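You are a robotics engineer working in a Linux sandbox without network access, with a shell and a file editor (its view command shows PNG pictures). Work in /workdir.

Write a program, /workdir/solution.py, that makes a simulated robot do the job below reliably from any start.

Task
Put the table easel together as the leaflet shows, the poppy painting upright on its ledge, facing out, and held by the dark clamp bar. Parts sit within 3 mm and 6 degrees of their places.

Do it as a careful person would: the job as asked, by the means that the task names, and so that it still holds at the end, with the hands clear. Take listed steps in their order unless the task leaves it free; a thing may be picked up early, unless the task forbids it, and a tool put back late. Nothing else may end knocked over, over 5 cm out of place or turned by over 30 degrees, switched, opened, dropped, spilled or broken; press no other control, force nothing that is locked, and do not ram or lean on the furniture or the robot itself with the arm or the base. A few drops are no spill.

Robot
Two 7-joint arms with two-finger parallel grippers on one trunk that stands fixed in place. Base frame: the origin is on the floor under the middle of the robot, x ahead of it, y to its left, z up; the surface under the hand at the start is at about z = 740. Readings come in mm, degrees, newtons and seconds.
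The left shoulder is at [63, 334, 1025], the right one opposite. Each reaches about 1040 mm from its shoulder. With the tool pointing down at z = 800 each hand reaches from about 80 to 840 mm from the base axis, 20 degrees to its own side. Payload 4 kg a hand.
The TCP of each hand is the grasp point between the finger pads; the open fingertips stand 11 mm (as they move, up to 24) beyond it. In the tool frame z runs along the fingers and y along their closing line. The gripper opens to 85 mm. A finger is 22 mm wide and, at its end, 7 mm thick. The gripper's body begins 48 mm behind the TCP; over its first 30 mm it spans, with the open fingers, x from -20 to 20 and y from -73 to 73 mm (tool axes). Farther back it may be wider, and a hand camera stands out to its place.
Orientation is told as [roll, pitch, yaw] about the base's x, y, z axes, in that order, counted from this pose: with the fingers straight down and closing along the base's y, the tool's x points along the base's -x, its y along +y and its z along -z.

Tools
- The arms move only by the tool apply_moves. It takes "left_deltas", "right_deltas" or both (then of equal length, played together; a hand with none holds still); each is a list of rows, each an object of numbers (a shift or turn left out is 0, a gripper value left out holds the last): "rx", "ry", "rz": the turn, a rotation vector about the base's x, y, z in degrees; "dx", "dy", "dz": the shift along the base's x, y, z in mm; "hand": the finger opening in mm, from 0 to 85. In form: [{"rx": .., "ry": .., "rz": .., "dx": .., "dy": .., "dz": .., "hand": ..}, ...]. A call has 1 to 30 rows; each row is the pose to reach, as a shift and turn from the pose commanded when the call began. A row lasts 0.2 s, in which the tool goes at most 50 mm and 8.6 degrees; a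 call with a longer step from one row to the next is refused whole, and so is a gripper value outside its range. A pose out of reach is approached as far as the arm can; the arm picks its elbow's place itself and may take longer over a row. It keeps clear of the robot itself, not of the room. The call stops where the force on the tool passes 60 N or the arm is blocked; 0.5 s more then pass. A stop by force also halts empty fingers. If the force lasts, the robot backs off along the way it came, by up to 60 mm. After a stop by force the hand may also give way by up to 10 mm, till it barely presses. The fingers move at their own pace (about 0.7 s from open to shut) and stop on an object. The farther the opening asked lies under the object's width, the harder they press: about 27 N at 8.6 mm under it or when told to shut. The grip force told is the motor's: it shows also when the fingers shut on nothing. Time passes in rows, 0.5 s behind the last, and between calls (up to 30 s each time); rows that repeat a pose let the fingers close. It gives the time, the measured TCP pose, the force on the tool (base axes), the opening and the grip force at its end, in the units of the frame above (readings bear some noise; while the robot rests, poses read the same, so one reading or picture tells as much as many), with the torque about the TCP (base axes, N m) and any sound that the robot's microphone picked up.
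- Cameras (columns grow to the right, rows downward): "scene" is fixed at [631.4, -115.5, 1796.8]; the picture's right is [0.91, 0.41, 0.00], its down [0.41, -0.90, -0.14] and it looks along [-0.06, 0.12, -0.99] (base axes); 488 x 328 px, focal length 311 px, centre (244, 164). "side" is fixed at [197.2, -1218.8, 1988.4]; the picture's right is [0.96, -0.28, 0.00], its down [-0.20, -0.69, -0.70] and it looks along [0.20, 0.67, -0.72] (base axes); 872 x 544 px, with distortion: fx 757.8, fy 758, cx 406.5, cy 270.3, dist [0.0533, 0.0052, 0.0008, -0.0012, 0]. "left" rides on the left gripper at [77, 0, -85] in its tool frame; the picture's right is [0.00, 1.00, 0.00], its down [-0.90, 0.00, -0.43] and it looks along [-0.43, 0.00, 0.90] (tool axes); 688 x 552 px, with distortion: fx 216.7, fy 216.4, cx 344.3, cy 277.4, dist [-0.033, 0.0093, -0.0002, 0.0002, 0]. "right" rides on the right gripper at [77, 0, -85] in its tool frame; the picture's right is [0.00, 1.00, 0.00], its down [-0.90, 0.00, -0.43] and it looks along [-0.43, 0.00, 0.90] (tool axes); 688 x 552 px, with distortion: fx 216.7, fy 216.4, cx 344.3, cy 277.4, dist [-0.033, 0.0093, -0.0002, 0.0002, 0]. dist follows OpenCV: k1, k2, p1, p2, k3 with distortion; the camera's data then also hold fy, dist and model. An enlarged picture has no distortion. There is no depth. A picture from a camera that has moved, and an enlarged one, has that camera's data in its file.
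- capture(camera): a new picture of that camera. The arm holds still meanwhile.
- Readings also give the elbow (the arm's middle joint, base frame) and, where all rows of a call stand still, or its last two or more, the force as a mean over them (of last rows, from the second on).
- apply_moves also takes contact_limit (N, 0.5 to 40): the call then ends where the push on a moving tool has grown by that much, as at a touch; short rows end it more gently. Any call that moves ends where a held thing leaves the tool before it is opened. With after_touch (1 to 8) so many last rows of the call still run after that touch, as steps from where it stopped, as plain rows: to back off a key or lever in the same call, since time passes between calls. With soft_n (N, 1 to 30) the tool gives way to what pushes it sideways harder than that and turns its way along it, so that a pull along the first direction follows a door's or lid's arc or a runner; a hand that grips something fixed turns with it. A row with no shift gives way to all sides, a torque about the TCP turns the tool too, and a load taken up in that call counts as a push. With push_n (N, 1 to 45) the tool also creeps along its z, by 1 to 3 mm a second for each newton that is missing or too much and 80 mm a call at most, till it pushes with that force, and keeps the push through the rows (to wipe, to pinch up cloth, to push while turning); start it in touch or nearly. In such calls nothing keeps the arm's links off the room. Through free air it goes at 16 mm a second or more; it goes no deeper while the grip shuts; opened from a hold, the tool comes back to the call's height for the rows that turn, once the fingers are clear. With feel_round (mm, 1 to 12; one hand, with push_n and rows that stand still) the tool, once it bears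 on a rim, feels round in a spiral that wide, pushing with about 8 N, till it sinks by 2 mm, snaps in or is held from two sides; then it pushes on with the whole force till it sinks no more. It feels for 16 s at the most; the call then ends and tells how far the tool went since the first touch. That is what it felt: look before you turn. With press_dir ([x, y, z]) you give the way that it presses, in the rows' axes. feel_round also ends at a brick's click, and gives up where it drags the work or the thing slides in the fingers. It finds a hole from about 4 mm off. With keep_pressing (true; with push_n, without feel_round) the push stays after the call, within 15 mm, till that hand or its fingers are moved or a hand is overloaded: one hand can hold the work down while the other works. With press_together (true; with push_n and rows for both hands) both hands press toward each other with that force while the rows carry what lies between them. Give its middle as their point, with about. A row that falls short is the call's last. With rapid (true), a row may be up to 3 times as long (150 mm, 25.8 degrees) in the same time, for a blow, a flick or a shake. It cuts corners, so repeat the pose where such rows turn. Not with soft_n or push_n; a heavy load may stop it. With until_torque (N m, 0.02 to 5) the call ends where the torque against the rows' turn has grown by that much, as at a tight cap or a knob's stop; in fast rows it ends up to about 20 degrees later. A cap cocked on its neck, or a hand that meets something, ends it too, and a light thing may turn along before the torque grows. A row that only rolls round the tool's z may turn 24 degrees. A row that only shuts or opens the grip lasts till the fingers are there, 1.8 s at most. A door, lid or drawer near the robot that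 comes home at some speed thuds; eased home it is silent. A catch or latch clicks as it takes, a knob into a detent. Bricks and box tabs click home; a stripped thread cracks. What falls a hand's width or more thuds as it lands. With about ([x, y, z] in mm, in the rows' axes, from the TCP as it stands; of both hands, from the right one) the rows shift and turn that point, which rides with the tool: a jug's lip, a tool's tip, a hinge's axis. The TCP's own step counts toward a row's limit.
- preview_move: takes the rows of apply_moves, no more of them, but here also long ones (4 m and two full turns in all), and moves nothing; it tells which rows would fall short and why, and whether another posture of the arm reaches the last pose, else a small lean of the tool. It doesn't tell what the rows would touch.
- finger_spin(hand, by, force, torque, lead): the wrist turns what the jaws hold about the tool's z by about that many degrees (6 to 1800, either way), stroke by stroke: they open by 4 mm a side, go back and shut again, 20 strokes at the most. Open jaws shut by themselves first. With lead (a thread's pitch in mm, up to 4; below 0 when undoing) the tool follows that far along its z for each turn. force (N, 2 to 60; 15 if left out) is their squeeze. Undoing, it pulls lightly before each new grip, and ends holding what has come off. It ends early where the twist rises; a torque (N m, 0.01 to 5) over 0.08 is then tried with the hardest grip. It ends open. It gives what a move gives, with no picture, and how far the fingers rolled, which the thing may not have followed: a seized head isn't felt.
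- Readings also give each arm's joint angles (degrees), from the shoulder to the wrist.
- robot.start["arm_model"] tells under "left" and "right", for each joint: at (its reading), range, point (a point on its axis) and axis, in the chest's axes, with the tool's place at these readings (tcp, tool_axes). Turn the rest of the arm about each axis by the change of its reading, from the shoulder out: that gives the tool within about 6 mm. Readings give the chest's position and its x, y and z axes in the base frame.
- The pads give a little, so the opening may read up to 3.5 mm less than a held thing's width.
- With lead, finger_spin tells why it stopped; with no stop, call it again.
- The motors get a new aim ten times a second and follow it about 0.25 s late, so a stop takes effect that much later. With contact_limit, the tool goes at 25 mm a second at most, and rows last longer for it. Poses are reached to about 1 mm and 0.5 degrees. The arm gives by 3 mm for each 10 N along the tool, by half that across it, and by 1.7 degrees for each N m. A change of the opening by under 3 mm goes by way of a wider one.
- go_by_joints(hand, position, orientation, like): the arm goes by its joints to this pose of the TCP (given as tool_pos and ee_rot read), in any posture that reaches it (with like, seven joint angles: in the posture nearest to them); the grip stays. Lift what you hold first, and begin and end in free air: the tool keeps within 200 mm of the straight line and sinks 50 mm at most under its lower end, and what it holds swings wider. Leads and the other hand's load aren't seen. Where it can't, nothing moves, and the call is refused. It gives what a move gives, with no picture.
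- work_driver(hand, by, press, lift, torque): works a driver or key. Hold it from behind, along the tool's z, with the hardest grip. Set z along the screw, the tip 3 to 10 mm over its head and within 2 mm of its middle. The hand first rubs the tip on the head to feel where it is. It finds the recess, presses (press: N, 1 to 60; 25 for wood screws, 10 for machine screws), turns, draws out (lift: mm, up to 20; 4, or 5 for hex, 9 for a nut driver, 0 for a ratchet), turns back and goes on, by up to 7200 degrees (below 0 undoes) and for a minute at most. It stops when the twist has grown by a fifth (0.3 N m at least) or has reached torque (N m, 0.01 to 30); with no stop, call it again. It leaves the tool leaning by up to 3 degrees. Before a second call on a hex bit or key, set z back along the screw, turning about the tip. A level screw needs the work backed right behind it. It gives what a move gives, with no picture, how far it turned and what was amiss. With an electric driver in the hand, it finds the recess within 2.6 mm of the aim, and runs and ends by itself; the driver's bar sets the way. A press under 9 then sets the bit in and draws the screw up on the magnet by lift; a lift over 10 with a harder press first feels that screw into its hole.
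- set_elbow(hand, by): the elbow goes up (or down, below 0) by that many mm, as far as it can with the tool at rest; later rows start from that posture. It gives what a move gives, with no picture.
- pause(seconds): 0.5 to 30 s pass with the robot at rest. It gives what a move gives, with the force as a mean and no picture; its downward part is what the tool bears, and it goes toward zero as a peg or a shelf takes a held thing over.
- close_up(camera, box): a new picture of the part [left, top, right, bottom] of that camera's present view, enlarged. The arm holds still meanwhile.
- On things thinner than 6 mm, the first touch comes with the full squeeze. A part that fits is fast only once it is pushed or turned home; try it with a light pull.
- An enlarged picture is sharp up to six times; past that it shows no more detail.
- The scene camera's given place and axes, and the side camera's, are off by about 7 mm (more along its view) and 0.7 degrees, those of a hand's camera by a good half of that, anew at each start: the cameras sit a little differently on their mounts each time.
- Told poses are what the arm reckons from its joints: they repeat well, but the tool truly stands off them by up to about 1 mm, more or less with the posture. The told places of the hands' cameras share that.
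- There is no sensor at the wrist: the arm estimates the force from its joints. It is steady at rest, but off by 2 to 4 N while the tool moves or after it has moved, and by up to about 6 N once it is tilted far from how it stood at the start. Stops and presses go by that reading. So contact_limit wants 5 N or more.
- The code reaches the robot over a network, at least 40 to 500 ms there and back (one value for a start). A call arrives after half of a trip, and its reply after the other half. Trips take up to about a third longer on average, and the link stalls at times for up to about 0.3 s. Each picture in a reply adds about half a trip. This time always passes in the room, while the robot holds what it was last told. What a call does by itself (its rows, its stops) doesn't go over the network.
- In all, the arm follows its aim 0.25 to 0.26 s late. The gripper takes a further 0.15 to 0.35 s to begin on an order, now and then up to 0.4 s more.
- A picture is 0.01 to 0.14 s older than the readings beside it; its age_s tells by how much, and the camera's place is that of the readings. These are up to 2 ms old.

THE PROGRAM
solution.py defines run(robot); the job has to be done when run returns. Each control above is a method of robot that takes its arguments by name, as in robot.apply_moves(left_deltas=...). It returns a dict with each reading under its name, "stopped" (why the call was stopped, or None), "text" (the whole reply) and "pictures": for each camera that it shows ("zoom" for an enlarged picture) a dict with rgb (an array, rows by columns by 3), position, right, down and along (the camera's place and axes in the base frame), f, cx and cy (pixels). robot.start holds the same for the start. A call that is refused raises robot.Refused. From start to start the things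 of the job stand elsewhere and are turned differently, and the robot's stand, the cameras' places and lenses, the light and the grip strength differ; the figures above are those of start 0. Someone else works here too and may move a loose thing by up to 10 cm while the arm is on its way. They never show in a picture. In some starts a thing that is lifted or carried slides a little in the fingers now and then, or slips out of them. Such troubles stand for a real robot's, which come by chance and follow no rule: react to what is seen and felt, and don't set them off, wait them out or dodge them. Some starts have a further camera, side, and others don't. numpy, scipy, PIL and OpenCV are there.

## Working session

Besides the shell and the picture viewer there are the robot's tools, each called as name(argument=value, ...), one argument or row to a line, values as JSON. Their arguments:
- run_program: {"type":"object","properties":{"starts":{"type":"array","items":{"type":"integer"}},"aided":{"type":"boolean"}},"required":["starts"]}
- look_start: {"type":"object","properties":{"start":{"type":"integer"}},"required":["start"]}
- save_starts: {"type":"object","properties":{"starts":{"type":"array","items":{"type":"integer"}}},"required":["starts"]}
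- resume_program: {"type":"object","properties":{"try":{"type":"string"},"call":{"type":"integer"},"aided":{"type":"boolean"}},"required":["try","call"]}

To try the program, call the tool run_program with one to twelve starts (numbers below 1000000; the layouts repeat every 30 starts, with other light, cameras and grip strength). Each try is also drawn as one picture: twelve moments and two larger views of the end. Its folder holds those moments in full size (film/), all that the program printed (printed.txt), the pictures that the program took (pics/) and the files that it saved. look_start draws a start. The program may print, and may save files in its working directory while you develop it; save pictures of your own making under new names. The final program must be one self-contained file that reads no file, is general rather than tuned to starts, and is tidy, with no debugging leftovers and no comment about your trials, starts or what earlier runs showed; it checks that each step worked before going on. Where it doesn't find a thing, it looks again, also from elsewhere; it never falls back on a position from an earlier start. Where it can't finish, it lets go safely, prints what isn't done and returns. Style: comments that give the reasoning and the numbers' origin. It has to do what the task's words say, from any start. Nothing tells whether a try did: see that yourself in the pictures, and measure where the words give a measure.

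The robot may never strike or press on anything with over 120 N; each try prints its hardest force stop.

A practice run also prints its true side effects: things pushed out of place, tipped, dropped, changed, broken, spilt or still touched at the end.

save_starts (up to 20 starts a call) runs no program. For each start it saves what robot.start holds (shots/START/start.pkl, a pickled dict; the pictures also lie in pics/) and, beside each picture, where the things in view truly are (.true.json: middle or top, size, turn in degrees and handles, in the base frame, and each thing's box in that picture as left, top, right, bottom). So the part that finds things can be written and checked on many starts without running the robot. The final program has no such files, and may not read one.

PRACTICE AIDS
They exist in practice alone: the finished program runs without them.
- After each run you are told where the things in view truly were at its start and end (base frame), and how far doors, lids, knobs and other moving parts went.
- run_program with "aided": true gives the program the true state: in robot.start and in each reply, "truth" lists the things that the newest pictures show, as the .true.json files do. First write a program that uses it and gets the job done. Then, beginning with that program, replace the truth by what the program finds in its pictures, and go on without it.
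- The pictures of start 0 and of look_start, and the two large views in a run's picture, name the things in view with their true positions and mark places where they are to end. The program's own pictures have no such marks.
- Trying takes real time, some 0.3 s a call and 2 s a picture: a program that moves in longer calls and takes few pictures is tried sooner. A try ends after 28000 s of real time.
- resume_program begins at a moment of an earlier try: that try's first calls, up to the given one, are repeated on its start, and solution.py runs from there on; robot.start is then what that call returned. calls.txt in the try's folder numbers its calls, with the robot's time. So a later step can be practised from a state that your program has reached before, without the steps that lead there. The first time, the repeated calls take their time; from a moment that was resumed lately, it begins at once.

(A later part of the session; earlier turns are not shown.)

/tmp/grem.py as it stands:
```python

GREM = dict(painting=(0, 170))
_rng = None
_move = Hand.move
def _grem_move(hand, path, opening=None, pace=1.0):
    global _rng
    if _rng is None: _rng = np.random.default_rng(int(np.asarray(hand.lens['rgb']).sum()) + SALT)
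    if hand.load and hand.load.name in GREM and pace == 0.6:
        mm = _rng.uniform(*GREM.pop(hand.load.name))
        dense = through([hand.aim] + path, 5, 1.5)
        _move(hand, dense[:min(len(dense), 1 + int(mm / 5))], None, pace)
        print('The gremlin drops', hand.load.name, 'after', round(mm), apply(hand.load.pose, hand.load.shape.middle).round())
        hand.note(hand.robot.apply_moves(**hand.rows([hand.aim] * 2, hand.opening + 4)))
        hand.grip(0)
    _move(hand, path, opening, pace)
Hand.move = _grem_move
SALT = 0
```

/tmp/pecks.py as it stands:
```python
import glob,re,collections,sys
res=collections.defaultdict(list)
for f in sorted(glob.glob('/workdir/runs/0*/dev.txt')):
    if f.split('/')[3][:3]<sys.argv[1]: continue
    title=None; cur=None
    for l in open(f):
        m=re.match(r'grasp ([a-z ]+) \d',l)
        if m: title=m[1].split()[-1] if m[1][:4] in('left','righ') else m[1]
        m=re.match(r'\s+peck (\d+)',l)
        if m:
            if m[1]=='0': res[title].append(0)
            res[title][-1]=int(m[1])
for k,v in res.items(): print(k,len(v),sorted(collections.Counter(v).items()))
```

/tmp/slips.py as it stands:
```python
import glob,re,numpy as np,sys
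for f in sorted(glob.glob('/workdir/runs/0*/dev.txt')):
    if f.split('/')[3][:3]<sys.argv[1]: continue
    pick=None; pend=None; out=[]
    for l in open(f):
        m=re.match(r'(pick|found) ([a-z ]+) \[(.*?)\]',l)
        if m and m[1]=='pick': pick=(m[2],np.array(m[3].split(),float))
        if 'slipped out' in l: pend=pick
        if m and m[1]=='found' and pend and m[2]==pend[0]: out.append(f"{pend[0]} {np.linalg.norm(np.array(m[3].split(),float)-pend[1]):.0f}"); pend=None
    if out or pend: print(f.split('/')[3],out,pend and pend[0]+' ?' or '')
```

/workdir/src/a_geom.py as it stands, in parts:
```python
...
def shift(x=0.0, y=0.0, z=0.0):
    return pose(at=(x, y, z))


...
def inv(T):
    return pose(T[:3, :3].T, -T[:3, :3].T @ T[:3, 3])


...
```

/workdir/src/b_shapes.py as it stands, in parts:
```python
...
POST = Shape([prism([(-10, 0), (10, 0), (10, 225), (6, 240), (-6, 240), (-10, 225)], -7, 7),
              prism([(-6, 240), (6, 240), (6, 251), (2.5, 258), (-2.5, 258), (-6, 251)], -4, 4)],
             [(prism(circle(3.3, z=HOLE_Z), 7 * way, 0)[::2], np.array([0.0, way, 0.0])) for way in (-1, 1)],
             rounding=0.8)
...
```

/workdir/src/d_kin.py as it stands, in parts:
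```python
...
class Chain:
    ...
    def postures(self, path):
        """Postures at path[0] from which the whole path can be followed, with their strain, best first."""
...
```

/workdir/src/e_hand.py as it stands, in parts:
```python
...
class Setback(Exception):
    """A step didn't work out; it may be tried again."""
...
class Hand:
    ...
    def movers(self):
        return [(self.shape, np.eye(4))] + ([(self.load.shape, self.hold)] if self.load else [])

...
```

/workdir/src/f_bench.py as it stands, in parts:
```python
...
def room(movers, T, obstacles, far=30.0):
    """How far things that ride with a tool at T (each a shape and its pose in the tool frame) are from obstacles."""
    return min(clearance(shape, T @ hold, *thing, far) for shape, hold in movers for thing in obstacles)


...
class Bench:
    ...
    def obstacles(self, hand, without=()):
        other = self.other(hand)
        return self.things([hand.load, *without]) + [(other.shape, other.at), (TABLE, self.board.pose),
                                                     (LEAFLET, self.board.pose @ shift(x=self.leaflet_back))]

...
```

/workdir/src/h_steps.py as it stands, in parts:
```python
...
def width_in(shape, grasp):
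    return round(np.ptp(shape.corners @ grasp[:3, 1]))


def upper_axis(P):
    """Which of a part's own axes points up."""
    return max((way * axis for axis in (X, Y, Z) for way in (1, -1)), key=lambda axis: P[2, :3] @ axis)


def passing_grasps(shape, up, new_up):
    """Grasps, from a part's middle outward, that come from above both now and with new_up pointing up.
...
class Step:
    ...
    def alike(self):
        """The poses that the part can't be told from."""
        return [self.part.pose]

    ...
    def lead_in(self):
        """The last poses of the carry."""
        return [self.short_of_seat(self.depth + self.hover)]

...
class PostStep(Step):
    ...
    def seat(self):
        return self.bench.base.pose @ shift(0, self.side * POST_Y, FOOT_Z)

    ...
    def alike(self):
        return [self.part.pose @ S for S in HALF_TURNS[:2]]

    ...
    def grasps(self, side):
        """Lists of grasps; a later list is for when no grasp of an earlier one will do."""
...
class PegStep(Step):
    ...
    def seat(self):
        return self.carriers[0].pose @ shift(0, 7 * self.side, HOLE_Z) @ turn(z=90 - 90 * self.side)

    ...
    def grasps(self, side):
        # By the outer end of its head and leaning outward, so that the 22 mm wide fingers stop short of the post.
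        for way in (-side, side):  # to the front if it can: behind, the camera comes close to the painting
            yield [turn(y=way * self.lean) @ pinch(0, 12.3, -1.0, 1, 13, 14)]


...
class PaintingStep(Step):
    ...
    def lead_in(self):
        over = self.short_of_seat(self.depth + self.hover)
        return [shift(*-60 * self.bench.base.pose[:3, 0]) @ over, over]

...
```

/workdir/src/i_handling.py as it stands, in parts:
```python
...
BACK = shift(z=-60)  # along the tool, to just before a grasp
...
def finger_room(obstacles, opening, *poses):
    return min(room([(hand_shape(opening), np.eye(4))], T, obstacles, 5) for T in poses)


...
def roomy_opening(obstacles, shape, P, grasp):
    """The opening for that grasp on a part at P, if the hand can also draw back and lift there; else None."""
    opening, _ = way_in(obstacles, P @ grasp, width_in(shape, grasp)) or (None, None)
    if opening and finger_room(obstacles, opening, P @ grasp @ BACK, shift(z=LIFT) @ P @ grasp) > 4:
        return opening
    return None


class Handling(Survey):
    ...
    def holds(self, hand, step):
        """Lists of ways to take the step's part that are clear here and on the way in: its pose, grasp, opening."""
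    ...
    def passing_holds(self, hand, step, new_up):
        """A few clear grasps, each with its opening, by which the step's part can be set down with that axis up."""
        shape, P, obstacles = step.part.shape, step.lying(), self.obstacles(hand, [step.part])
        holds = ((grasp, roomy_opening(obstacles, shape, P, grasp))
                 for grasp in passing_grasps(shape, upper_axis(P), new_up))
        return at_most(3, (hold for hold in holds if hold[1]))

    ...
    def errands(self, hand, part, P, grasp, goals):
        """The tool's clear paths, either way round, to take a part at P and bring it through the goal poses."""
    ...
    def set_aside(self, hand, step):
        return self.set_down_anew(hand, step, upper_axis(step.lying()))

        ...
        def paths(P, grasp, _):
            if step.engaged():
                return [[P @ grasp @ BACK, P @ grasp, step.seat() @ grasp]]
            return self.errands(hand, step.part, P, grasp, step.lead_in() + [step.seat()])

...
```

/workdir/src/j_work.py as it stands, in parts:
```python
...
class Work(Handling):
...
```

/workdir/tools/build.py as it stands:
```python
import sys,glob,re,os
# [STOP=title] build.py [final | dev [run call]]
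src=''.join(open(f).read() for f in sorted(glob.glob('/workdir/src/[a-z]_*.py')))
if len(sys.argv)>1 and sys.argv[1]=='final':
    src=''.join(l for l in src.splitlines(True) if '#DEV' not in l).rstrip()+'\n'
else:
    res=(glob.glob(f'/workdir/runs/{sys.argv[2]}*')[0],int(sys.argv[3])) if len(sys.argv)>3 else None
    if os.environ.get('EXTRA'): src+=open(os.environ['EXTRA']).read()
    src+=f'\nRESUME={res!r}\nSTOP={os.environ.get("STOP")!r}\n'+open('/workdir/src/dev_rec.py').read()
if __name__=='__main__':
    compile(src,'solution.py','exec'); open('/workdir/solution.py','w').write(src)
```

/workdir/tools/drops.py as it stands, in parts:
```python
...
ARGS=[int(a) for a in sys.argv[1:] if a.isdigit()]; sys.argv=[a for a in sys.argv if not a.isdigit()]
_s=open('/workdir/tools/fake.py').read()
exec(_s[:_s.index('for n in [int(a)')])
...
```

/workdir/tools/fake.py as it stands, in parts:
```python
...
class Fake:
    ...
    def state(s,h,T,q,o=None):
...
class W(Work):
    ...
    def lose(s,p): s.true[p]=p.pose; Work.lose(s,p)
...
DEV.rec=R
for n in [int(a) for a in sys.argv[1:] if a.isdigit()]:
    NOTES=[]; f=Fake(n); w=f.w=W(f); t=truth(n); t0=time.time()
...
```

```bash
cd /workdir && cat > tools/pics.py <<'EOF'
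# pics.py RUN from to [cols]: montage of the zoom pictures
import sys,glob,cv2,numpy as np
a,b=int(sys.argv[2]),int(sys.argv[3]); cols=int(sys.argv[4]) if len(sys.argv)>4 else 6
fs=[f for f in sorted(glob.glob(f'/workdir/runs/{sys.argv[1]}/pics/*_zoom.png')) if a<=int(f.split('/')[-1].split('_')[0])<=b]
W=1380//cols; ims=[]
for f in fs:
    im=cv2.resize(cv2.imread(f),(W,int(W*.8)),interpolation=cv2.INTER_AREA); cv2.putText(im,f.split('/')[-1].split('_')[0],(3,16),0,.55,(0,255,255),2); ims.append(im)
while len(ims)%cols: ims.append(ims[0]*0)
cv2.imwrite(f'/workdir/v/p_{sys.argv[1]}.png',np.vstack([np.hstack(ims[i:i+cols]) for i in range(0,len(ims),cols)]))
EOF
for s in 121 126 130; do echo == $s; awk '{printf "%s:%d%s ", $1,$2,substr($4,1,1)}' runs/037_start$s/calls.txt | tail -c 1500; echo; done; grep CHECKPOINT runs/038*/dev.txt | tr '\n' ' ' | sed 's/runs\/038_start//g; s/\/dev.txt:CHECKPOINT//g'
```

```text
== 121
:44a 20:45a 21:45c 22:45p 23:50a 24:50c 25:50p 26:54a 27:54c 28:54p 29:58a 30:58c 31:60p 32:63a 33:63p 34:66a 35:66c 36:67p 37:69a 38:69c 39:69p 40:72a 41:73p 42:76a 43:76c 44:76p 45:79a 46:79c 47:109p 48:112a 49:112p 50:116a 51:116c 52:116p 53:123a 54:123c 55:149p 56:152a 57:155p 58:162a 59:162c 60:163a 61:166a 62:168a 63:170a 64:170p 65:177a 66:181a 67:181p 68:186a 69:186c 70:186c 71:186c 72:189a 73:189c 74:189c 75:189c 76:192a 77:194a 78:195a 79:195c 80:196c 81:196c 82:198a 83:200a 84:200c 85:200c 86:201p 87:204a 88:206a 89:208p 90:214a 91:215c 92:216a 93:219a 94:220a 95:223a 96:223p 97:226a 98:227a 99:230a 100:230p 101:233a 102:233c 103:233p 104:236a 105:236c 106:262p 107:264a 108:264c 109:264p 110:266a 111:267c 112:267p 113:270a 114:272a 115:272p 116:275a 117:275c 118:275p 119:278a 120:278c 121:308p 122:311a 123:311p 124:314a 125:314c 126:314p 127:316a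 128:316c 129:317p 130:320a 131:320c 132:321p 133:323a 134:323c 135:323p 136:327a 137:327p 138:329a 139:329c 140:329p 141:332a 142:332c 143:344p 144:346a 145:374p 146:377a 147:377c 148:378p 149:381a 150:388g 151:388p 152:391a 153:391c 154:419p 155:421a 156:422c 157:422p 158:424a 159:424c 160:454p 161:456a 162:456c 163:456p 164:459a 165:459c 166:485p 167:487a 168:487c 169:487p 170:490a 171:490c 172:516p 173:519a 174:519c 175:519p 176:522a 177:522c 178:547p 179:549a 180:550c 181:550p 182:552a 183:552c 184:576p 185:579a 186:579c 187:579p 188:581a 189:582c 190:606p 191:609a 192:609c 193:609p 194:611a 195:612c 196:637p 197:640a 
== 126
:553a 275:555a 276:555c 277:555c 278:555c 279:557a 280:560a 281:560c 282:560c 283:562p 284:565a 285:565c 286:566p 287:570a 288:571a 289:574p 290:576a 291:576c 292:578a 293:581a 294:583a 295:585a 296:585p 297:589a 298:591a 299:593a 300:594a 301:594p 302:597a 303:597c 304:597p 305:600a 306:600c 307:630p 308:637a 309:638a 310:638c 311:641p 312:642a 313:642c 314:643p 315:647a 316:649a 317:655p 318:659a 319:662a 320:668a 321:674a 322:676a 323:678a 324:678p 325:682a 326:682c 327:683p 328:685a 329:685c 330:710p 331:713a 332:713c 333:715p 334:716a 335:716c 336:717p 337:720a 338:722a 339:727p 340:730a 341:730c 342:731p 343:733a 344:734c 345:736p 346:739a 347:739c 348:741p 349:742a 350:742c 351:743p 352:746a 353:751p 354:754a 355:754c 356:754p 357:757a 358:757c 359:760p 360:762a 361:763c 362:764p 363:765a 364:766c 365:766p 366:770a 367:774p 368:777a 369:777c 370:777p 371:780a 372:780c 373:782p 374:785a 375:785c 376:787p 377:788a 378:788c 379:789p 380:792a 381:797p 382:800a 383:800c 384:800p 385:803a 386:803c 387:806p 388:809a 389:809c 390:810p 391:812a 392:812c 393:812p 394:816a 395:821p 396:824a 397:824c 398:824p 399:826a 400:827c 401:829p 402:832a 403:832c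 404:833p 405:834a 406:835c 407:835p 408:840a 409:844p 410:849a 411:849c 412:849p 413:852a 414:852c 415:854p 416:857a 417:857c 418:859p 419:860a 420:860c 421:861p 422:863a 423:868p 424:871a 425:871c 426:872p 427:875a 428:882g 429:885g 430:885p 431:888a 432:888c 433:890p 434:892a 435:893c 436:894p 437:895a 438:896c 439:896p 440:899a 
== 130
:515c 240:516p 241:520a 242:522a 243:524p 244:527a 245:528c 246:530a 247:533a 248:535a 249:538a 250:538p 251:542a 252:544a 253:547a 254:548a 255:549p 256:551a 257:552c 258:552p 259:555a 260:555c 261:586p 262:589a 263:590c 264:592p 265:594a 266:594c 267:595p 268:598a 269:601a 270:606p 271:610a 272:613a 273:620a 274:626a 275:628a 276:630a 277:631p 278:635a 279:635c 280:636p 281:639a 282:639c 283:669p 284:672a 285:672c 286:673p 287:676a 288:676c 289:677p 290:680a 291:682a 292:683p 293:686a 294:686c 295:687p 296:690a 297:690c 298:721p 299:724a 300:725c 301:727p 302:728a 303:729c 304:730p 305:733a 306:734p 307:736a 308:743p 309:746a 310:747c 311:747p 312:750a 313:750c 314:753p 315:756a 316:756c 317:759p 318:760a 319:760c 320:761p 321:765a 322:771p 323:774a 324:775c 325:776p 326:778a 327:778c 328:781p 329:784a 330:785c 331:787p 332:788a 333:788c 334:789p 335:793a 336:800p 337:803a 338:803c 339:804p 340:807a 341:807c 342:810p 343:813a 344:813c 345:815p 346:817a 347:817c 348:818p 349:821a 350:828p 351:831a 352:831c 353:832p 354:835a 355:835c 356:837p 357:840a 358:841c 359:843p 360:844a 361:845c 362:846p 363:851a 364:857p 365:861a 366:862c 367:862p 368:865a 369:865c 370:868p 371:871a 372:871c 373:873p 374:875a 375:875c 376:876p 377:880a 378:887p 379:890a 380:890c 381:891p 382:893a 383:894c 384:896p 385:899a 386:900c 387:902p 388:904a 389:904c 390:905p 391:909a 392:915p 393:918a 394:918c 395:919p 396:922a 397:922c 398:926p 399:929a 400:929c 401:931p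 402:933a 403:933c 404:934p 405:938a 
121 54 cpu 79 121 85 cpu 84 121 117 cpu 89 121 154 cpu 92 121 192 cpu 95 121 227 cpu 104 121 264 cpu 112 126 54 cpu 91 126 87 cpu 96 126 119 cpu 101 126 159 cpu 104 126 205 cpu 108 126 240 cpu 117 126 261 cpu 131 126 294 cpu 139 130 54 cpu 94 130 85 cpu 99 130 127 cpu 105 130 164 cpu 108 130 206 cpu 112 130 242 cpu 125 130 279 cpu 132 
```

```bash
cd /workdir && cat > tools/lost.py <<'EOF'

_first_put_in = Work.put_in
def _lost_put_in(w, step):
    if not hasattr(w, 'began'):
        w.began = True
        for h in w.hands: h.aim = h.at
        w.lose(step.part)
        raise Setback('resumed')
    _first_put_in(w, step)
Work.put_in = _lost_put_in
EOF
cp /tmp/grem.py tools/grem.py; EXTRA=tools/lost.py STOP=painting python3 tools/build.py dev 038_start126 240
```

```text
(no output)
```

resume_program(
  try="037_start126",
  call=300,
  aided=true,
)

```text
start 126: the program ran to its end; ended at 715 s after 52 calls; force stops 0; side effects: none; picture: runs/039_start126/film.png
truly, at the start (base frame, mm): easel post middle [320.0, 169.0, 763.0], turned 85.0 degrees; easel peg middle [315.0, -34.0, 755.0], turned -164.0 degrees; easel post middle [320.0, -339.0, 763.0], turned 94.0 degrees; easel peg middle [315.0, -136.0, 755.0], turned -164.0 degrees; easel ledge middle [392.0, 170.0, 770.0], turned -90.0 degrees; poppy painting middle [465.0, -325.0, 808.0], turned -90.0 degrees; dark clamp bar middle [507.0, 227.0, 763.0], turned 108.0 degrees; easel top rail middle [529.0, -374.0, 755.0], turned -65.0 degrees; table easel leaflet middle [706.0, -47.0, 873.0], turned -84.0 degrees; easel base middle [425.0, -85.0, 767.0], turned -90.0 degrees; table easel drawing board middle [420.0, -85.0, 751.0],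 turned -90.0 degrees
truly, at the end (base frame, mm): easel post middle [425.0, -26.0, 881.0], turned 90.0 degrees; easel peg middle [426.0, -18.0, 813.0], turned 166.0 degrees; easel post middle [425.0, -147.0, 881.0], turned 90.0 degrees; easel peg middle [426.0, -154.0, 813.0], turned 15.0 degrees; easel ledge middle [410.0, -86.0, 834.0], turned -90.0 degrees; poppy painting middle [399.0, -86.0, 893.0], turned -90.0 degrees; dark clamp bar middle [507.0, 227.0, 763.0], turned 108.0 degrees; easel top rail middle [529.0, -374.0, 755.0], turned -65.0 degrees
The painting: resumed.
cpu 42 real 120
```

```bash
cd /workdir && grep -vE "cand|moved.*(base|post|ledge)" runs/039_start126/dev.txt | cut -c1-210; EXTRA=tools/lost.py STOP=painting python3 tools/build.py dev 038_start130 242
```

```text
The painting: resumed.
   #242 t=597.2 r apply [381.0, -249.1, 1055.1] [-0.2, 0.1, 90.4] F [1.5, -0.1, -1.5] o 10.0 0.0 J [-11, 4, -27, 100, 2, 75, -106] 
   #245 t=600.2 r apply [547.6, -249.1, 1055.1] [-0.1, 0.1, 90.4] F [0.8, -1.1, -1.0] o 10.0 0.0 J [-6, 28, -26, 70, 12, 83, -108] 
board [420.51 -85.56 748.1 ] 0.7 683
found painting [ 404.64 -326.76  764.89] [ 130.86   -0.24 -123.45] (0.97, 488) err [-0.36 -0.76  0.89]
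review base [426.61 -86.78 766.66] [ 0.26  0.36 -0.15] (0.92, 176) err [ 0.61 -0.78 -0.34]
review clamp bar [507.59 225.04 762.9 ] [   1.27    3.32 -162.07] (0.0, 0) err [ 0.59 -1.96 -0.1 ]
review top rail [ 528.75 -375.21  755.32] [-0.35  0.57 25.1 ] (0.98, 417) err [-0.25 -1.21  0.32]
CHECKPOINT 246 cpu 29
   #248 t=635.4 r apply [292.5, -480.5, 864.6] [7.4, 0.3, -59.7] F [1.1, -0.4, -2.2] o 10.0 0.0 J [-96, 40, -82, 132, 49, 47, 101] 
   #249 t=636.5 r apply [292.7, -480.5, 864.7] [7.3, 0.3, -59.7] F [0.9, -0.7, -2.3] o 10.0 0.1 J [-96, 40, -82, 132, 49, 47, 101] 
front painting [ 406.09 -326.76  764.67] [-0.12 86.75 -0.27] (0.89, 248) err [ 1.09 -0.76  0.67]
poppies 0.0 None
   #252 t=639.5 r apply [292.7, -480.5, 864.7] [7.3, 0.3, -59.7] F [0.8, -0.7, -2.4] o 10.0 0.0 J [-96, 40, -82, 132, 49, 47, 101] 
front painting [ 406.1  -326.78  764.69] [ 130.76   -0.37 -123.54] (0.88, 248) err [ 1.1  -0.78  0.69]
poppies 0.0 None
   #255 t=645.5 r apply [439.9, -405.2, 1088.4] [0.1, 0.3, -179.7] F [1.1, -0.4, -1.6] o 10.0 0.1 J [-52, 17, -56, 86, 14, 83, -3] 
   #256 t=648.1 r apply [439.9, -405.2, 1088.5] [0.1, 0.3, -179.7] F [1.2, -0.5, -1.7] o 84.8 0.0 J [-52, 17, -56, 86, 14, 83, -3] 
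scoop right 15 0 None False
   #258 t=656.4 r apply [403.2, -432.9, 827.8] [-55.0, 3.5, -180.0] F [2.9, -2.4, -1.3] o 38.1 0.1 J [-77, 67, -52, 97, 3, 64, 33] 
scoop right 10 20 0 (array([   0.  , -104.15,   60.  ]), array([ 0.03,  0.82, -0.57]))
   #259 t=659.0 r apply [403.0, -432.7, 783.1] [-55.0, 3.5, -180.0] F [3.8, -1.4, -1.7] o 38.1 0.2 J [-75, 72, -49, 96, 5, 61, 35] {'contact_limit': 10}
   #260 t=660.9 r apply [403.2, -413.4, 783.0] [-54.9, 3.5, -179.9] F [3.0, -1.9, -2.5] o 38.1 0.3 J [-75, 71, -50, 99, 5, 58, 34] 
   #261 t=662.7 r apply [402.6, -412.7, 783.0] [-55.4, 3.5, -179.9] F [2.3, -1.1, -0.1] o 15.7 38.4 J [-75, 72, -50, 99, 5, 58, 34] 
   #262 t=666.6 r apply [402.9, -413.4, 885.5] [-54.7, 3.5, -179.9] F [2.3, -1.9, -3.1] o 10.0 39.1 J [-77, 60, -55, 99, -1, 66, 30] 
   #263 t=667.9 r apply [402.8, -413.3, 885.3] [-54.7, 3.5, -179.9] F [2.6, -2.0, -3.0] o 10.0 38.9 J [-77, 60, -55, 99, -1, 66, 30] 
   #264 t=670.2 r apply [403.1, -412.9, 930.1] [-55.1, 3.7, -180.0] F [2.2, -1.3, -4.1] o 10.0 38.6 J [-79, 56, -59, 98, -3, 70, 28] 
   #266 t=677.2 r apply [347.0, -219.2, 1175.3] [-38.8, -83.6, 129.2] F [3.4, -3.0, -3.1] o 10.0 38.6 J [-75, 29, -56, 116, -53, 88, -47] 
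   #267 t=681.0 r apply [339.2, -190.5, 933.4] [88.0, -80.7, 2.2] F [3.8, -2.7, -2.6] o 10.0 38.6 J [-58, 67, -36, 126, -45, 59, -26] 
   #269 t=685.9 l apply [233.5, -38.3, 925.8] [6.8, -0.1, -134.9] F [-1.3, -0.9, 0.1] o 85.3 0.1 J [46, 19, -26, 110, 15, 47, -125] 
  moved [-0.03  0.32 -0.13  0.   -0.07 -0.03] painting [339.77 -85.73 932.62] [ 0.03  9.33 -1.42] (0.92, 210) err [-0.23 -0.73  0.62]
  rel [-59.17   1.21  39.98  -0.09  -0.29  -1.42]
   #273 t=691.5 r apply [400.3, -190.9, 908.8] [86.8, -80.4, 4.8] F [3.5, -2.8, -1.3] o 10.0 39.0 J [-52, 70, -37, 114, -44, 63, -33] 
  moved [-0.3   0.23  0.46  0.16 -0.03  0.22] painting [398.44 -86.54 908.68] [0.09 9.62 0.35] (1.0, 253) err [-0.56 -1.54  0.68]
  rel [-1.08  0.18 17.07  0.12  0.13  0.96]
   #277 t=694.6 r apply [399.7, -191.8, 896.8] [87.4, -80.6, 3.4] F [3.4, -3.4, -2.2] o 10.0 38.9 J [-52, 72, -36, 114, -44, 62, -31] 
  peck 0 [0. 0. 0.] [-0.   -0.47 -4.76  0.23 -0.07  0.15]
   #278 t=695.8 r apply [399.0, -191.2, 893.2] [89.1, -80.6, 1.9] F [2.2, -4.9, 6.1] o 10.0 38.7 J [-52, 73, -36, 113, -44, 62, -31] {'contact_limit': 10}
   #279 t=697.1 r apply [399.0, -190.7, 892.7] [90.1, -80.7, 1.0] F [2.9, -5.4, 10.8] o 10.0 38.4 J [-52, 73, -36, 113, -44, 62, -30] {'contact_limit': 5}
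   #280 t=697.9 r apply [399.1, -191.2, 893.3] [89.2, -80.7, 1.7] F [3.2, -1.3, 1.7] o 10.0 38.6 J [-52, 73, -36, 113, -44, 62, -30] 
  moved [ 0.18  0.18 -1.14  0.03 -0.04 -0.15] painting [398.81 -87.21 891.48] [ 0.18  9.29 -0.61] (0.98, 106) err [-0.19 -1.21 -1.52]
  rel [ 0.61  0.03 -1.02  0.13 -0.5  -0.35]
   #284 t=700.6 r apply [399.5, -191.6, 892.3] [86.2, -80.9, 4.7] F [2.7, -3.1, -1.2] o 20.5 0.0 J [-52, 73, -36, 114, -44, 62, -30] 
   #285 t=702.9 r apply [400.7, -251.4, 892.9] [86.0, -80.9, 4.9] F [4.2, -2.3, -0.8] o 20.5 0.0 J [-56, 71, -32, 108, -39, 71, -34] 
  moved [ 0.11 -0.13  0.54 -0.02 -0.06 -0.02] painting [398.93 -87.27 892.72] [-0.    9.34 -0.27] (0.99, 153) err [-0.07 -1.27 -0.28]
INSPECT painting 287 (array([ 0.77,  0.04, -0.3 , -0.03, -0.13, -0.16]), np.True_)
CHECKPOINT 287 cpu 41
   #289 t=708.5 r apply [440.4, -405.4, 1088.5] [0.0, 0.1, 135.0] F [-0.1, 0.8, -1.3] o 20.5 0.1 J [-39, 13, -36, 86, 8, 83, -41] 
   #290 t=710.7 r apply [440.4, -405.4, 1088.4] [0.0, 0.1, 135.0] F [-0.1, 0.6, -1.4] o 85.3 0.0 J [-39, 13, -36, 86, 8, 83, -41] 
   #292 t=715.1 l apply [444.3, 396.5, 1087.8] [0.0, 0.1, -135.0] F [-1.1, -0.1, -1.4] o 85.3 0.0 J [-8, 10, 1, 86, 0, 82, -34] 

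cpu 42 real 120
```

resume_program(
  try="037_start130",
  call=254,
  aided=true,
)

```text
start 130: the program ran to its end; ended at 674 s after 51 calls; force stops 0; side effects: none; picture: runs/040_start130/film.png
truly, at the start (base frame, mm): easel post middle [370.0, 219.0, 763.0], turned 85.0 degrees; easel peg middle [365.0, 16.0, 755.0], turned -164.0 degrees; easel post middle [370.0, -289.0, 763.0], turned 94.0 degrees; easel peg middle [365.0, -86.0, 755.0], turned -164.0 degrees; easel ledge middle [445.0, 319.0, 767.0], turned 87.0 degrees; poppy painting middle [515.0, -275.0, 808.0], turned -90.0 degrees; dark clamp bar middle [625.0, 239.0, 759.0], turned -174.0 degrees; easel top rail middle [430.0, -285.0, 763.0], turned -90.0 degrees; easel base middle [475.0, -35.0, 767.0], turned -90.0 degrees; table easel drawing board middle [470.0, -35.0, 751.0], turned -90.0 degrees; table easel leaflet middle [755.0, -58.0, 873.0], turned -91.0 degrees
truly, at the end (base frame, mm): easel post middle [473.0, 27.0, 881.0], turned 90.0 degrees; easel peg middle [474.0, 34.0, 813.0], turned 166.0 degrees; easel post middle [473.0, -95.0, 881.0], turned 90.0 degrees; easel peg middle [475.0, -102.0, 813.0], turned 15.0 degrees; easel ledge middle [458.0, -34.0, 834.0], turned -90.0 degrees; poppy painting middle [448.0, -34.0, 893.0], turned -90.0 degrees; dark clamp bar middle [625.0, 239.0, 759.0], turned -174.0 degrees; easel top rail middle [431.0, -285.0, 763.0], turned -89.0 degrees
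The painting: resumed.
cpu 42 real 118
```

```bash
cd /workdir && EXTRA=tools/lost.py STOP="right post" python3 tools/build.py dev 038_start121 85
```

```text
(no output)
```

resume_program(
  try="037_start121",
  call=99,
  aided=true,
)

```text
start 121: the program ran to its end; ended at 297 s after 15 calls; force stops 0; side effects: none; picture: runs/041_start121/film.png
truly, at the start (base frame, mm): easel post middle [420.0, 269.0, 763.0], turned 83.0 degrees; easel peg middle [415.0, 66.0, 755.0], turned -164.0 degrees; easel post middle [420.0, -239.0, 763.0], turned 96.0 degrees; easel peg middle [415.0, -36.0, 755.0], turned -164.0 degrees; easel ledge middle [492.0, 270.0, 770.0], turned -90.0 degrees; poppy painting middle [565.0, -225.0, 808.0], turned -90.0 degrees; dark clamp bar middle [623.0, 284.0, 763.0], turned -81.0 degrees; easel top rail middle [665.0, -75.0, 755.0], turned 87.0 degrees; easel base middle [525.0, 15.0, 767.0], turned -90.0 degrees; table easel drawing board middle [520.0, 15.0, 751.0], turned -90.0 degrees; table easel leaflet middle [831.0, -70.0, 873.0], turned -79.0 degrees
truly, at the end (base frame, mm): easel post middle [525.0, 75.0, 881.0], turned 89.0 degrees; easel peg middle [415.0, 66.0, 755.0], turned -164.0 degrees; easel post middle [386.0, -172.0, 759.0], turned 176.0 degrees; easel peg middle [415.0, -36.0, 755.0], turned -164.0 degrees; easel ledge middle [492.0, 270.0, 770.0], turned -90.0 degrees; poppy painting middle [565.0, -225.0, 808.0], turned -90.0 degrees; dark clamp bar middle [623.0, 284.0, 763.0], turned -81.0 degrees; easel top rail middle [665.0, -75.0, 755.0], turned 87.0 degrees
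The right post: resumed.
The right post: there is no way to take it.
The end: no way to take it
cpu 51 real 86
```

```bash
cd /workdir && grep -vE "cand|moved.*(base|ledge)|   #" runs/041_start121/dev.txt | cut -c1-210 | head -60
```

```text
The right post: resumed.
board [519.66  16.08 748.83] 0.89 500
found post [ 385.57 -170.93  759.9 ] [  31.78  112.51 -113.96] (1.0, 465) err [-0.43  1.07  0.9 ]
review base [524.65  16.39 767.82] [0.31 0.32 0.19] (0.96, 176) err [-0.35  1.39  0.82]
review ledge [492.31 270.11 771.53] [ 0.27 -0.05  0.03] (0.0, 0) err [0.31 0.11 1.53]
review painting [ 564.78 -224.29  809.26] [ 0.24 -0.01  0.05] (0.94, 397) err [-0.22  0.71  1.26]
review clamp bar [622.73 284.35 764.41] [ 1.25 12.34  9.34] (0.0, 0) err [-0.27  0.35  1.41]
review top rail [665.   -73.8  756.06] [ 0.25 -0.19 -2.58] (0.99, 153) err [0.   1.2  1.06]
review peg [414.41  66.64 755.77] [0.06 0.   0.11] (0.0, 0) err [-0.59  0.64  0.77]
review peg [414.62 -36.64 755.5 ] [ -0.     0.01 179.07] (0.88, 80) err [-0.38 -0.64  0.5 ]
CHECKPOINT 91 cpu 10
aside [-0. -1. -0.] 0 3 3 None False
aside [-0. -1. -0.] 180 3 3 None False
aside [-0. -1. -0.] 90 3 3 None False
aside [-0. -1. -0.] -90 3 0 None False
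The right post: there is no way to take it.
board [519.74  15.68 748.83] 0.9 533
review base [524.81  16.14 768.12] [0.59 0.08 0.08] (0.98, 367) err [-0.19  1.14  1.12]
review ledge [492.31 270.11 771.53] [ 0.27 -0.05  0.03] (0.0, 0) err [0.31 0.11 1.53]
review post [ 385.66 -171.41  759.65] [  32.17  112.32 -113.65] (0.99, 496) err [-0.34  0.59  0.65]
review painting [ 564.91 -224.51  808.72] [ 0.19 -0.04  0.01] (0.97, 376) err [-0.09  0.49  0.72]
review clamp bar [622.73 284.35 764.41] [ 1.25 12.34  9.34] (0.0, 0) err [-0.27  0.35  1.41]
review top rail [665.07 -73.38 756.09] [ 0.28 -0.38 -2.51] (0.99, 60) err [0.07 1.62 1.09]
review peg [414.41  66.64 755.77] [0.06 0.   0.11] (0.0, 0) err [-0.59  0.64  0.77]
review peg [414.55 -35.23 755.82] [ -0.04  -0.07 179.64] (0.94, 196) err [-0.45  0.77  0.82]
CHECKPOINT 97 cpu 31
aside [-0. -1. -0.] 0 3 3 None False
aside [-0. -1. -0.] 180 3 3 None False
aside [-0. -1. -0.] 90 3 3 None False
aside [-0. -1. -0.] -90 3 0 None False
The end: no way to take it
cpu 51 real 86
```

```bash
cd /workdir && sed -n 80,120p tools/fake.py; cat > tools/state.py <<'EOF'
# exec this; load('041_start121', 91) gives a Work on the stand-in robot in that state
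import sys
_argv=sys.argv; sys.argv=[a for a in sys.argv if not a.isdigit()]
_s=open('/workdir/tools/fake.py').read()
exec(_s[:_s.index('for n in [int(a)')])
NOTES=[]
def load(run,n):
    st=pickle.load(open(f'/workdir/runs/{run}/states.pkl','rb'))[n]
    f=Fake(0); f.start=st['start']; w=f.w=W(f)
    for p,(T,pl) in zip(w.parts,st['parts']): p.pose,p.place=T,pl
    for h,(m,a,l,hold) in zip(w.hands,st['hands']): h.mount,h.aim,h.load,h.hold=m,a,l and w.parts[l],hold
    w.true={p:p.pose for p in w.parts}
    return w
EOF
cat > /tmp/q1.py <<'EOF'
exec(open('/workdir/tools/state.py').read())
w=load('041_start121',91); step=w.steps[1]; h=w.hands[0]; part=step.part
print(inv(w.board.pose)@part.pose)
ob=w.obstacles(h,[part])
for i,gs in enumerate(step.grasps(h.side)):
    out=[]
    for g,P in itertools.product(gs,step.alike()):
        if (P@g)[2,2]<-.55:
            wd=width_in(POST,g); out.append((round(finger_room(ob,wd,P@g),1),round(finger_room(ob,wd+5,P@g),1),round(finger_room(ob,wd+10,step.seat()@g),1)))
    print(i,np.array(out).tolist())
for hs in w.holds(h,step):
    print('holds',len(hs))
    for P,g,o in hs:
        for path in w.errands(h,part,P,g,step.lead_in()+[step.seat()]): print('   ',g[:3,3],o,h.chain.postures(path)[1], h.chain.postures(path[:3])[1][:2],h.chain.postures(path[-3:])[1][:2])
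for g,o in w.passing_holds(h,step,upper_axis(part.pose)): print(g,o)
tr=w.travel
def travel(hand,paths,op=None):
    print('travel',len(paths),[h.chain.postures(p)[1][:1] for p in paths], [room(h.movers(),p[0],w.obstacles(h)) for p in paths[:3]]); return tr(hand,paths,op)
w.travel=travel
w.set_aside(h,step)
EOF
OMP_NUM_THREADS=1 python3 /tmp/q1.py
```

```text
    w.true={w.base:E,w.board:B,w.painting:E@shift(40,-240)}
    for k,sd in enumerate((1,-1)):
        w.true[w.posts[k]]=E@shift(-105,125*sd,15)@turn(x=-90*sd); w.true[w.pegs[k]]=E@shift(-110,51*sd,7)@turn(z=90-90*sd)
    for p in (w.ledge,w.clamp,w.rail):
        x=get(p.name); w.true[p]=rest(p.shape,np.array(x['centre']),x['yaw']+90,B)
    if os.environ.get('TWEAK'): exec(os.environ['TWEAK'])
    try: w.assemble(); res='ok'
    except (Setback,Impasse) as e: res=f'FAIL {e}'
    except Exception: traceback.print_exc(); res='CRASH'
    w.stand_back()
    print(n,res,f't={f.t:.0f} calls={f.calls} strain={f.maxstrain:.1f} cpu={time.time()-t0:.0f}',' '.join(NOTES),flush=True)
[[  -0.88    0.46   -0.07 -125.4 ]
 [   0.06   -0.03   -1.    -58.23]
 [  -0.46   -0.89   -0.     11.56]
 [   0.      0.      0.      1.  ]]
0 [[-2.6, -3.6, 3.4], [-2.9, -3.8, 5.0], [-3.1, -3.9, -6.9], [-3.3, -3.7, 5.0], [-3.6, -3.8, -11.6], [-2.7, -3.5, 5.0], [-2.9, -3.6, 5.0], [-3.2, -3.7, 5.0], [-3.3, -3.8, 5.0], [-3.7, -3.9, -4.6], [-2.7, -3.6, 5.0], [-3.0, -3.7, 5.0], [-3.2, -3.8, 5.0], [-3.4, -3.9, 5.0], [-3.8, -3.9, 5.0]]
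1 [[0.5, -0.5, 3.2], [0.4, -0.6, 5.0], [0.3, -0.7, -6.5], [0.2, -0.8, 5.0], [0.1, -0.8, -11.6], [0.4, -0.6, 5.0], [0.3, -0.7, 5.0], [0.2, -0.7, 5.0], [0.2, -0.8, 5.0], [0.0, -0.9, -4.6], [0.3, -0.6, 5.0], [0.2, -0.6, 5.0], [0.1, -0.6, 5.0], [0.1, -0.6, 5.0], [-0.0, -0.6, 5.0]]
2 []
3 []
4 []
5 []
[[  0.     1.     0.    -0.  ]
 [  0.     0.     1.   -20.92]
 [  1.    -0.     0.   182.  ]
 [  0.     0.     0.     1.  ]] 34
[[ -0.    -1.     0.    -0.  ]
 [  0.     0.     1.   -20.92]
 [ -1.     0.     0.   182.  ]
 [  0.     0.     0.     1.  ]] 34
[[  0.     1.     0.    -0.  ]
 [  0.     0.     1.   -20.92]
 [  1.    -0.     0.   189.  ]
 [  0.     0.     0.     1.  ]] 34
travel 18 [array([], dtype=float64), array([], dtype=float64), array([], dtype=float64), array([], dtype=float64), array([], dtype=float64), array([], dtype=float64), array([], dtype=float64), array([], dtype=float64), array([], dtype=float64), array([], dtype=float64), array([], dtype=float64), array([], dtype=float64), array([], dtype=float64), array([], dtype=float64), array([], dtype=float64), array([], dtype=float64), array([], dtype=float64), array([], dtype=float64)] [30.0, 30.0, 30.0]
travel 18 [array([], dtype=float64), array([], dtype=float64), array([], dtype=float64), array([], dtype=float64), array([], dtype=float64), array([], dtype=float64), array([], dtype=float64), array([], dtype=float64), array([], dtype=float64), array([], dtype=float64), array([], dtype=float64), array([], dtype=float64), array([], dtype=float64), array([], dtype=float64), array([], dtype=float64), array([], dtype=float64), array([], dtype=float64), array([], dtype=float64)] [30.0, 30.0, 30.0]
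travel 18 [array([], dtype=float64), array([], dtype=float64), array([], dtype=float64), array([], dtype=float64), array([], dtype=float64), array([], dtype=float64), array([], dtype=float64), array([], dtype=float64), array([], dtype=float64), array([], dtype=float64), array([], dtype=float64), array([], dtype=float64), array([], dtype=float64), array([], dtype=float64), array([], dtype=float64), array([], dtype=float64), array([], dtype=float64), array([], dtype=float64)] [30.0, 30.0, 30.0]
travel 0 [] []
```

```bash
cd /workdir && cat > /tmp/q2.py <<'EOF'
exec(open('/workdir/tools/state.py').read())
w=load('041_start121',91); step=w.steps[1]; part=step.part; P=part.pose
for h in w.hands:
  ob=w.obstacles(h,[part]); seen=set()
  for g in passing_grasps(POST,upper_axis(P),upper_axis(P)):
    key=tuple(g[:3,:3].round(2).ravel())
    if key in seen or not roomy_opening(ob,POST,P,g): continue
    seen.add(key); T=P@g
    q,s=h.chain.postures([T@BACK,T,shift(z=90)@T])
    print(h.name,g[:3,3],T[:3,2],s[:1],q[:1].round())
print(h.chain.low,h.chain.high)
EOF
OMP_NUM_THREADS=1 python3 /tmp/q2.py
```

```text
right [ -0.   -20.92 182.  ] [ 0.46 -0.03 -0.89] [] []
right [ -0.   -20.92 182.  ] [ 0.46 -0.03 -0.89] [] []
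right [ -0.   -21.24 225.18] [ 0.46  0.31 -0.83] [] []
right [ -0.   -21.24 225.18] [ 0.46  0.31 -0.83] [] []
right [  0.   -20.91 237.72] [ 0.42  0.55 -0.72] [] []
right [  0.   -20.91 237.72] [ 0.42  0.55 -0.72] [] []
left [ -0.   -20.92 182.  ] [ 0.46 -0.03 -0.89] [3.87] [[ 61.  52. -27.  79.  59.  60. -19.]]
left [ -0.   -20.92 182.  ] [ 0.46 -0.03 -0.89] [7.59] [[ 53.  57. -45.  79.  72.  70. 156.]]
left [ -0.   -21.24 225.18] [ 0.46  0.31 -0.83] [11.03] [[80. 78. 13. 16. 18. 98. 13.]]
left [ -0.   -21.24 225.18] [ 0.46  0.31 -0.83] [12.89] [[  86.   81.   60.   17.  -25.   99. -159.]]
left [  0.   -20.91 237.72] [ 0.42  0.55 -0.72] [] []
left [  0.   -20.91 237.72] [ 0.42  0.55 -0.72] [] []
[-175. -126. -175.    2. -175. -117. -175.] [175. 126. 175. 145. 175. 117. 175.]
```

```bash
cd /workdir && cp /tmp/slips.py /tmp/pecks.py tools/; python3 tools/slips.py 027 | grep -v ^036; for f in runs/03[0-58]*/dev.txt; do grep -B1 "slipped out" $f | grep "#" | sed 's/.*J \[[^]]*\]//' | cut -c1-200; done
```

```text
027_start0 ['post 8'] 
027_start1 ['top rail 23'] 
027_start14 ['post 1', 'post 4', 'peg 28'] 
027_start3 ['post 5'] 
030_start11 ['post 4'] 
031_start15 ['ledge 11'] 
031_start17 ['post 1', 'painting 3', 'top rail 4'] 
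031_start20 ['clamp bar 3'] 
031_start22 ['post 4'] 
034_start16 ['painting 1', 'painting 34'] 
034_start18 ['peg 153'] 
034_start27 ['ledge 8', 'top rail 2', 'top rail 4'] 
035_start18 ['post 8', 'peg 10'] 
035_start26 ['post 10', 'top rail 58'] 
035_start32 ['post 5', 'top rail 30'] 
035_start34 ['post 12'] 
035_start39 ['clamp bar 62', 'clamp bar 2'] 
038_start126 ['painting 3'] 
  stopped in row 8 (right hand): the held thing left the tool; the commanded pose is now the measured one
  stopped in row 8 (left hand): the held thing left the tool; the commanded pose is now the measured one
  stopped in row 7 (left hand): the held thing left the tool; the commanded pose is now the measured one
  stopped in row 8 (right hand): the held thing left the tool; the commanded pose is now the measured one
  heard: thud stopped in row 13 (right hand): the held thing left the tool; the commanded pose is now the measured one
  stopped in row 8 (left hand): the held thing left the tool; the commanded pose is now the measured one
  stopped in row 8 (left hand): the held thing left the tool; the commanded pose is now the measured one
  stopped in row 8 (right hand): the held thing left the tool; the commanded pose is now the measured one
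  stopped in row 16 (right hand): the held thing left the tool; the commanded pose is now the measured one
  stopped in row 21 (right hand): the held thing left the tool; the commanded pose is now the measured one
  stopped in row 9 (left hand): the held thing left the tool; the commanded pose is now the measured one
  heard: thud, thud stopped in row 17 (right hand): the held thing left the tool; the commanded pose is now the measured one
  stopped in row 8 (right hand): the held thing left the tool; the commanded pose is now the measured one
  heard: thud
  heard: thud stopped in row 11 (right hand): the held thing left the tool; the commanded pose is now the measured one
  heard: thud stopped in row 13 (left hand): the held thing left the tool; the commanded pose is now the measured one
  stopped in row 10 (right hand): the held thing left the tool; the commanded pose is now the measured one
  stopped in row 8 (right hand): the held thing left the tool; the commanded pose is now the measured one
  heard: thud stopped in row 10 (right hand): the held thing left the tool; the commanded pose is now the measured one
  stopped in row 7 (right hand): the held thing left the tool; the commanded pose is now the measured one
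  heard: thud stopped in row 27 (left hand): the held thing left the tool; the commanded pose is now the measured one
  stopped in row 8 (right hand): the held thing left the tool; the commanded pose is now the measured one
  stopped in row 8 (right hand): the held thing left the tool; the commanded pose is now the measured one
```

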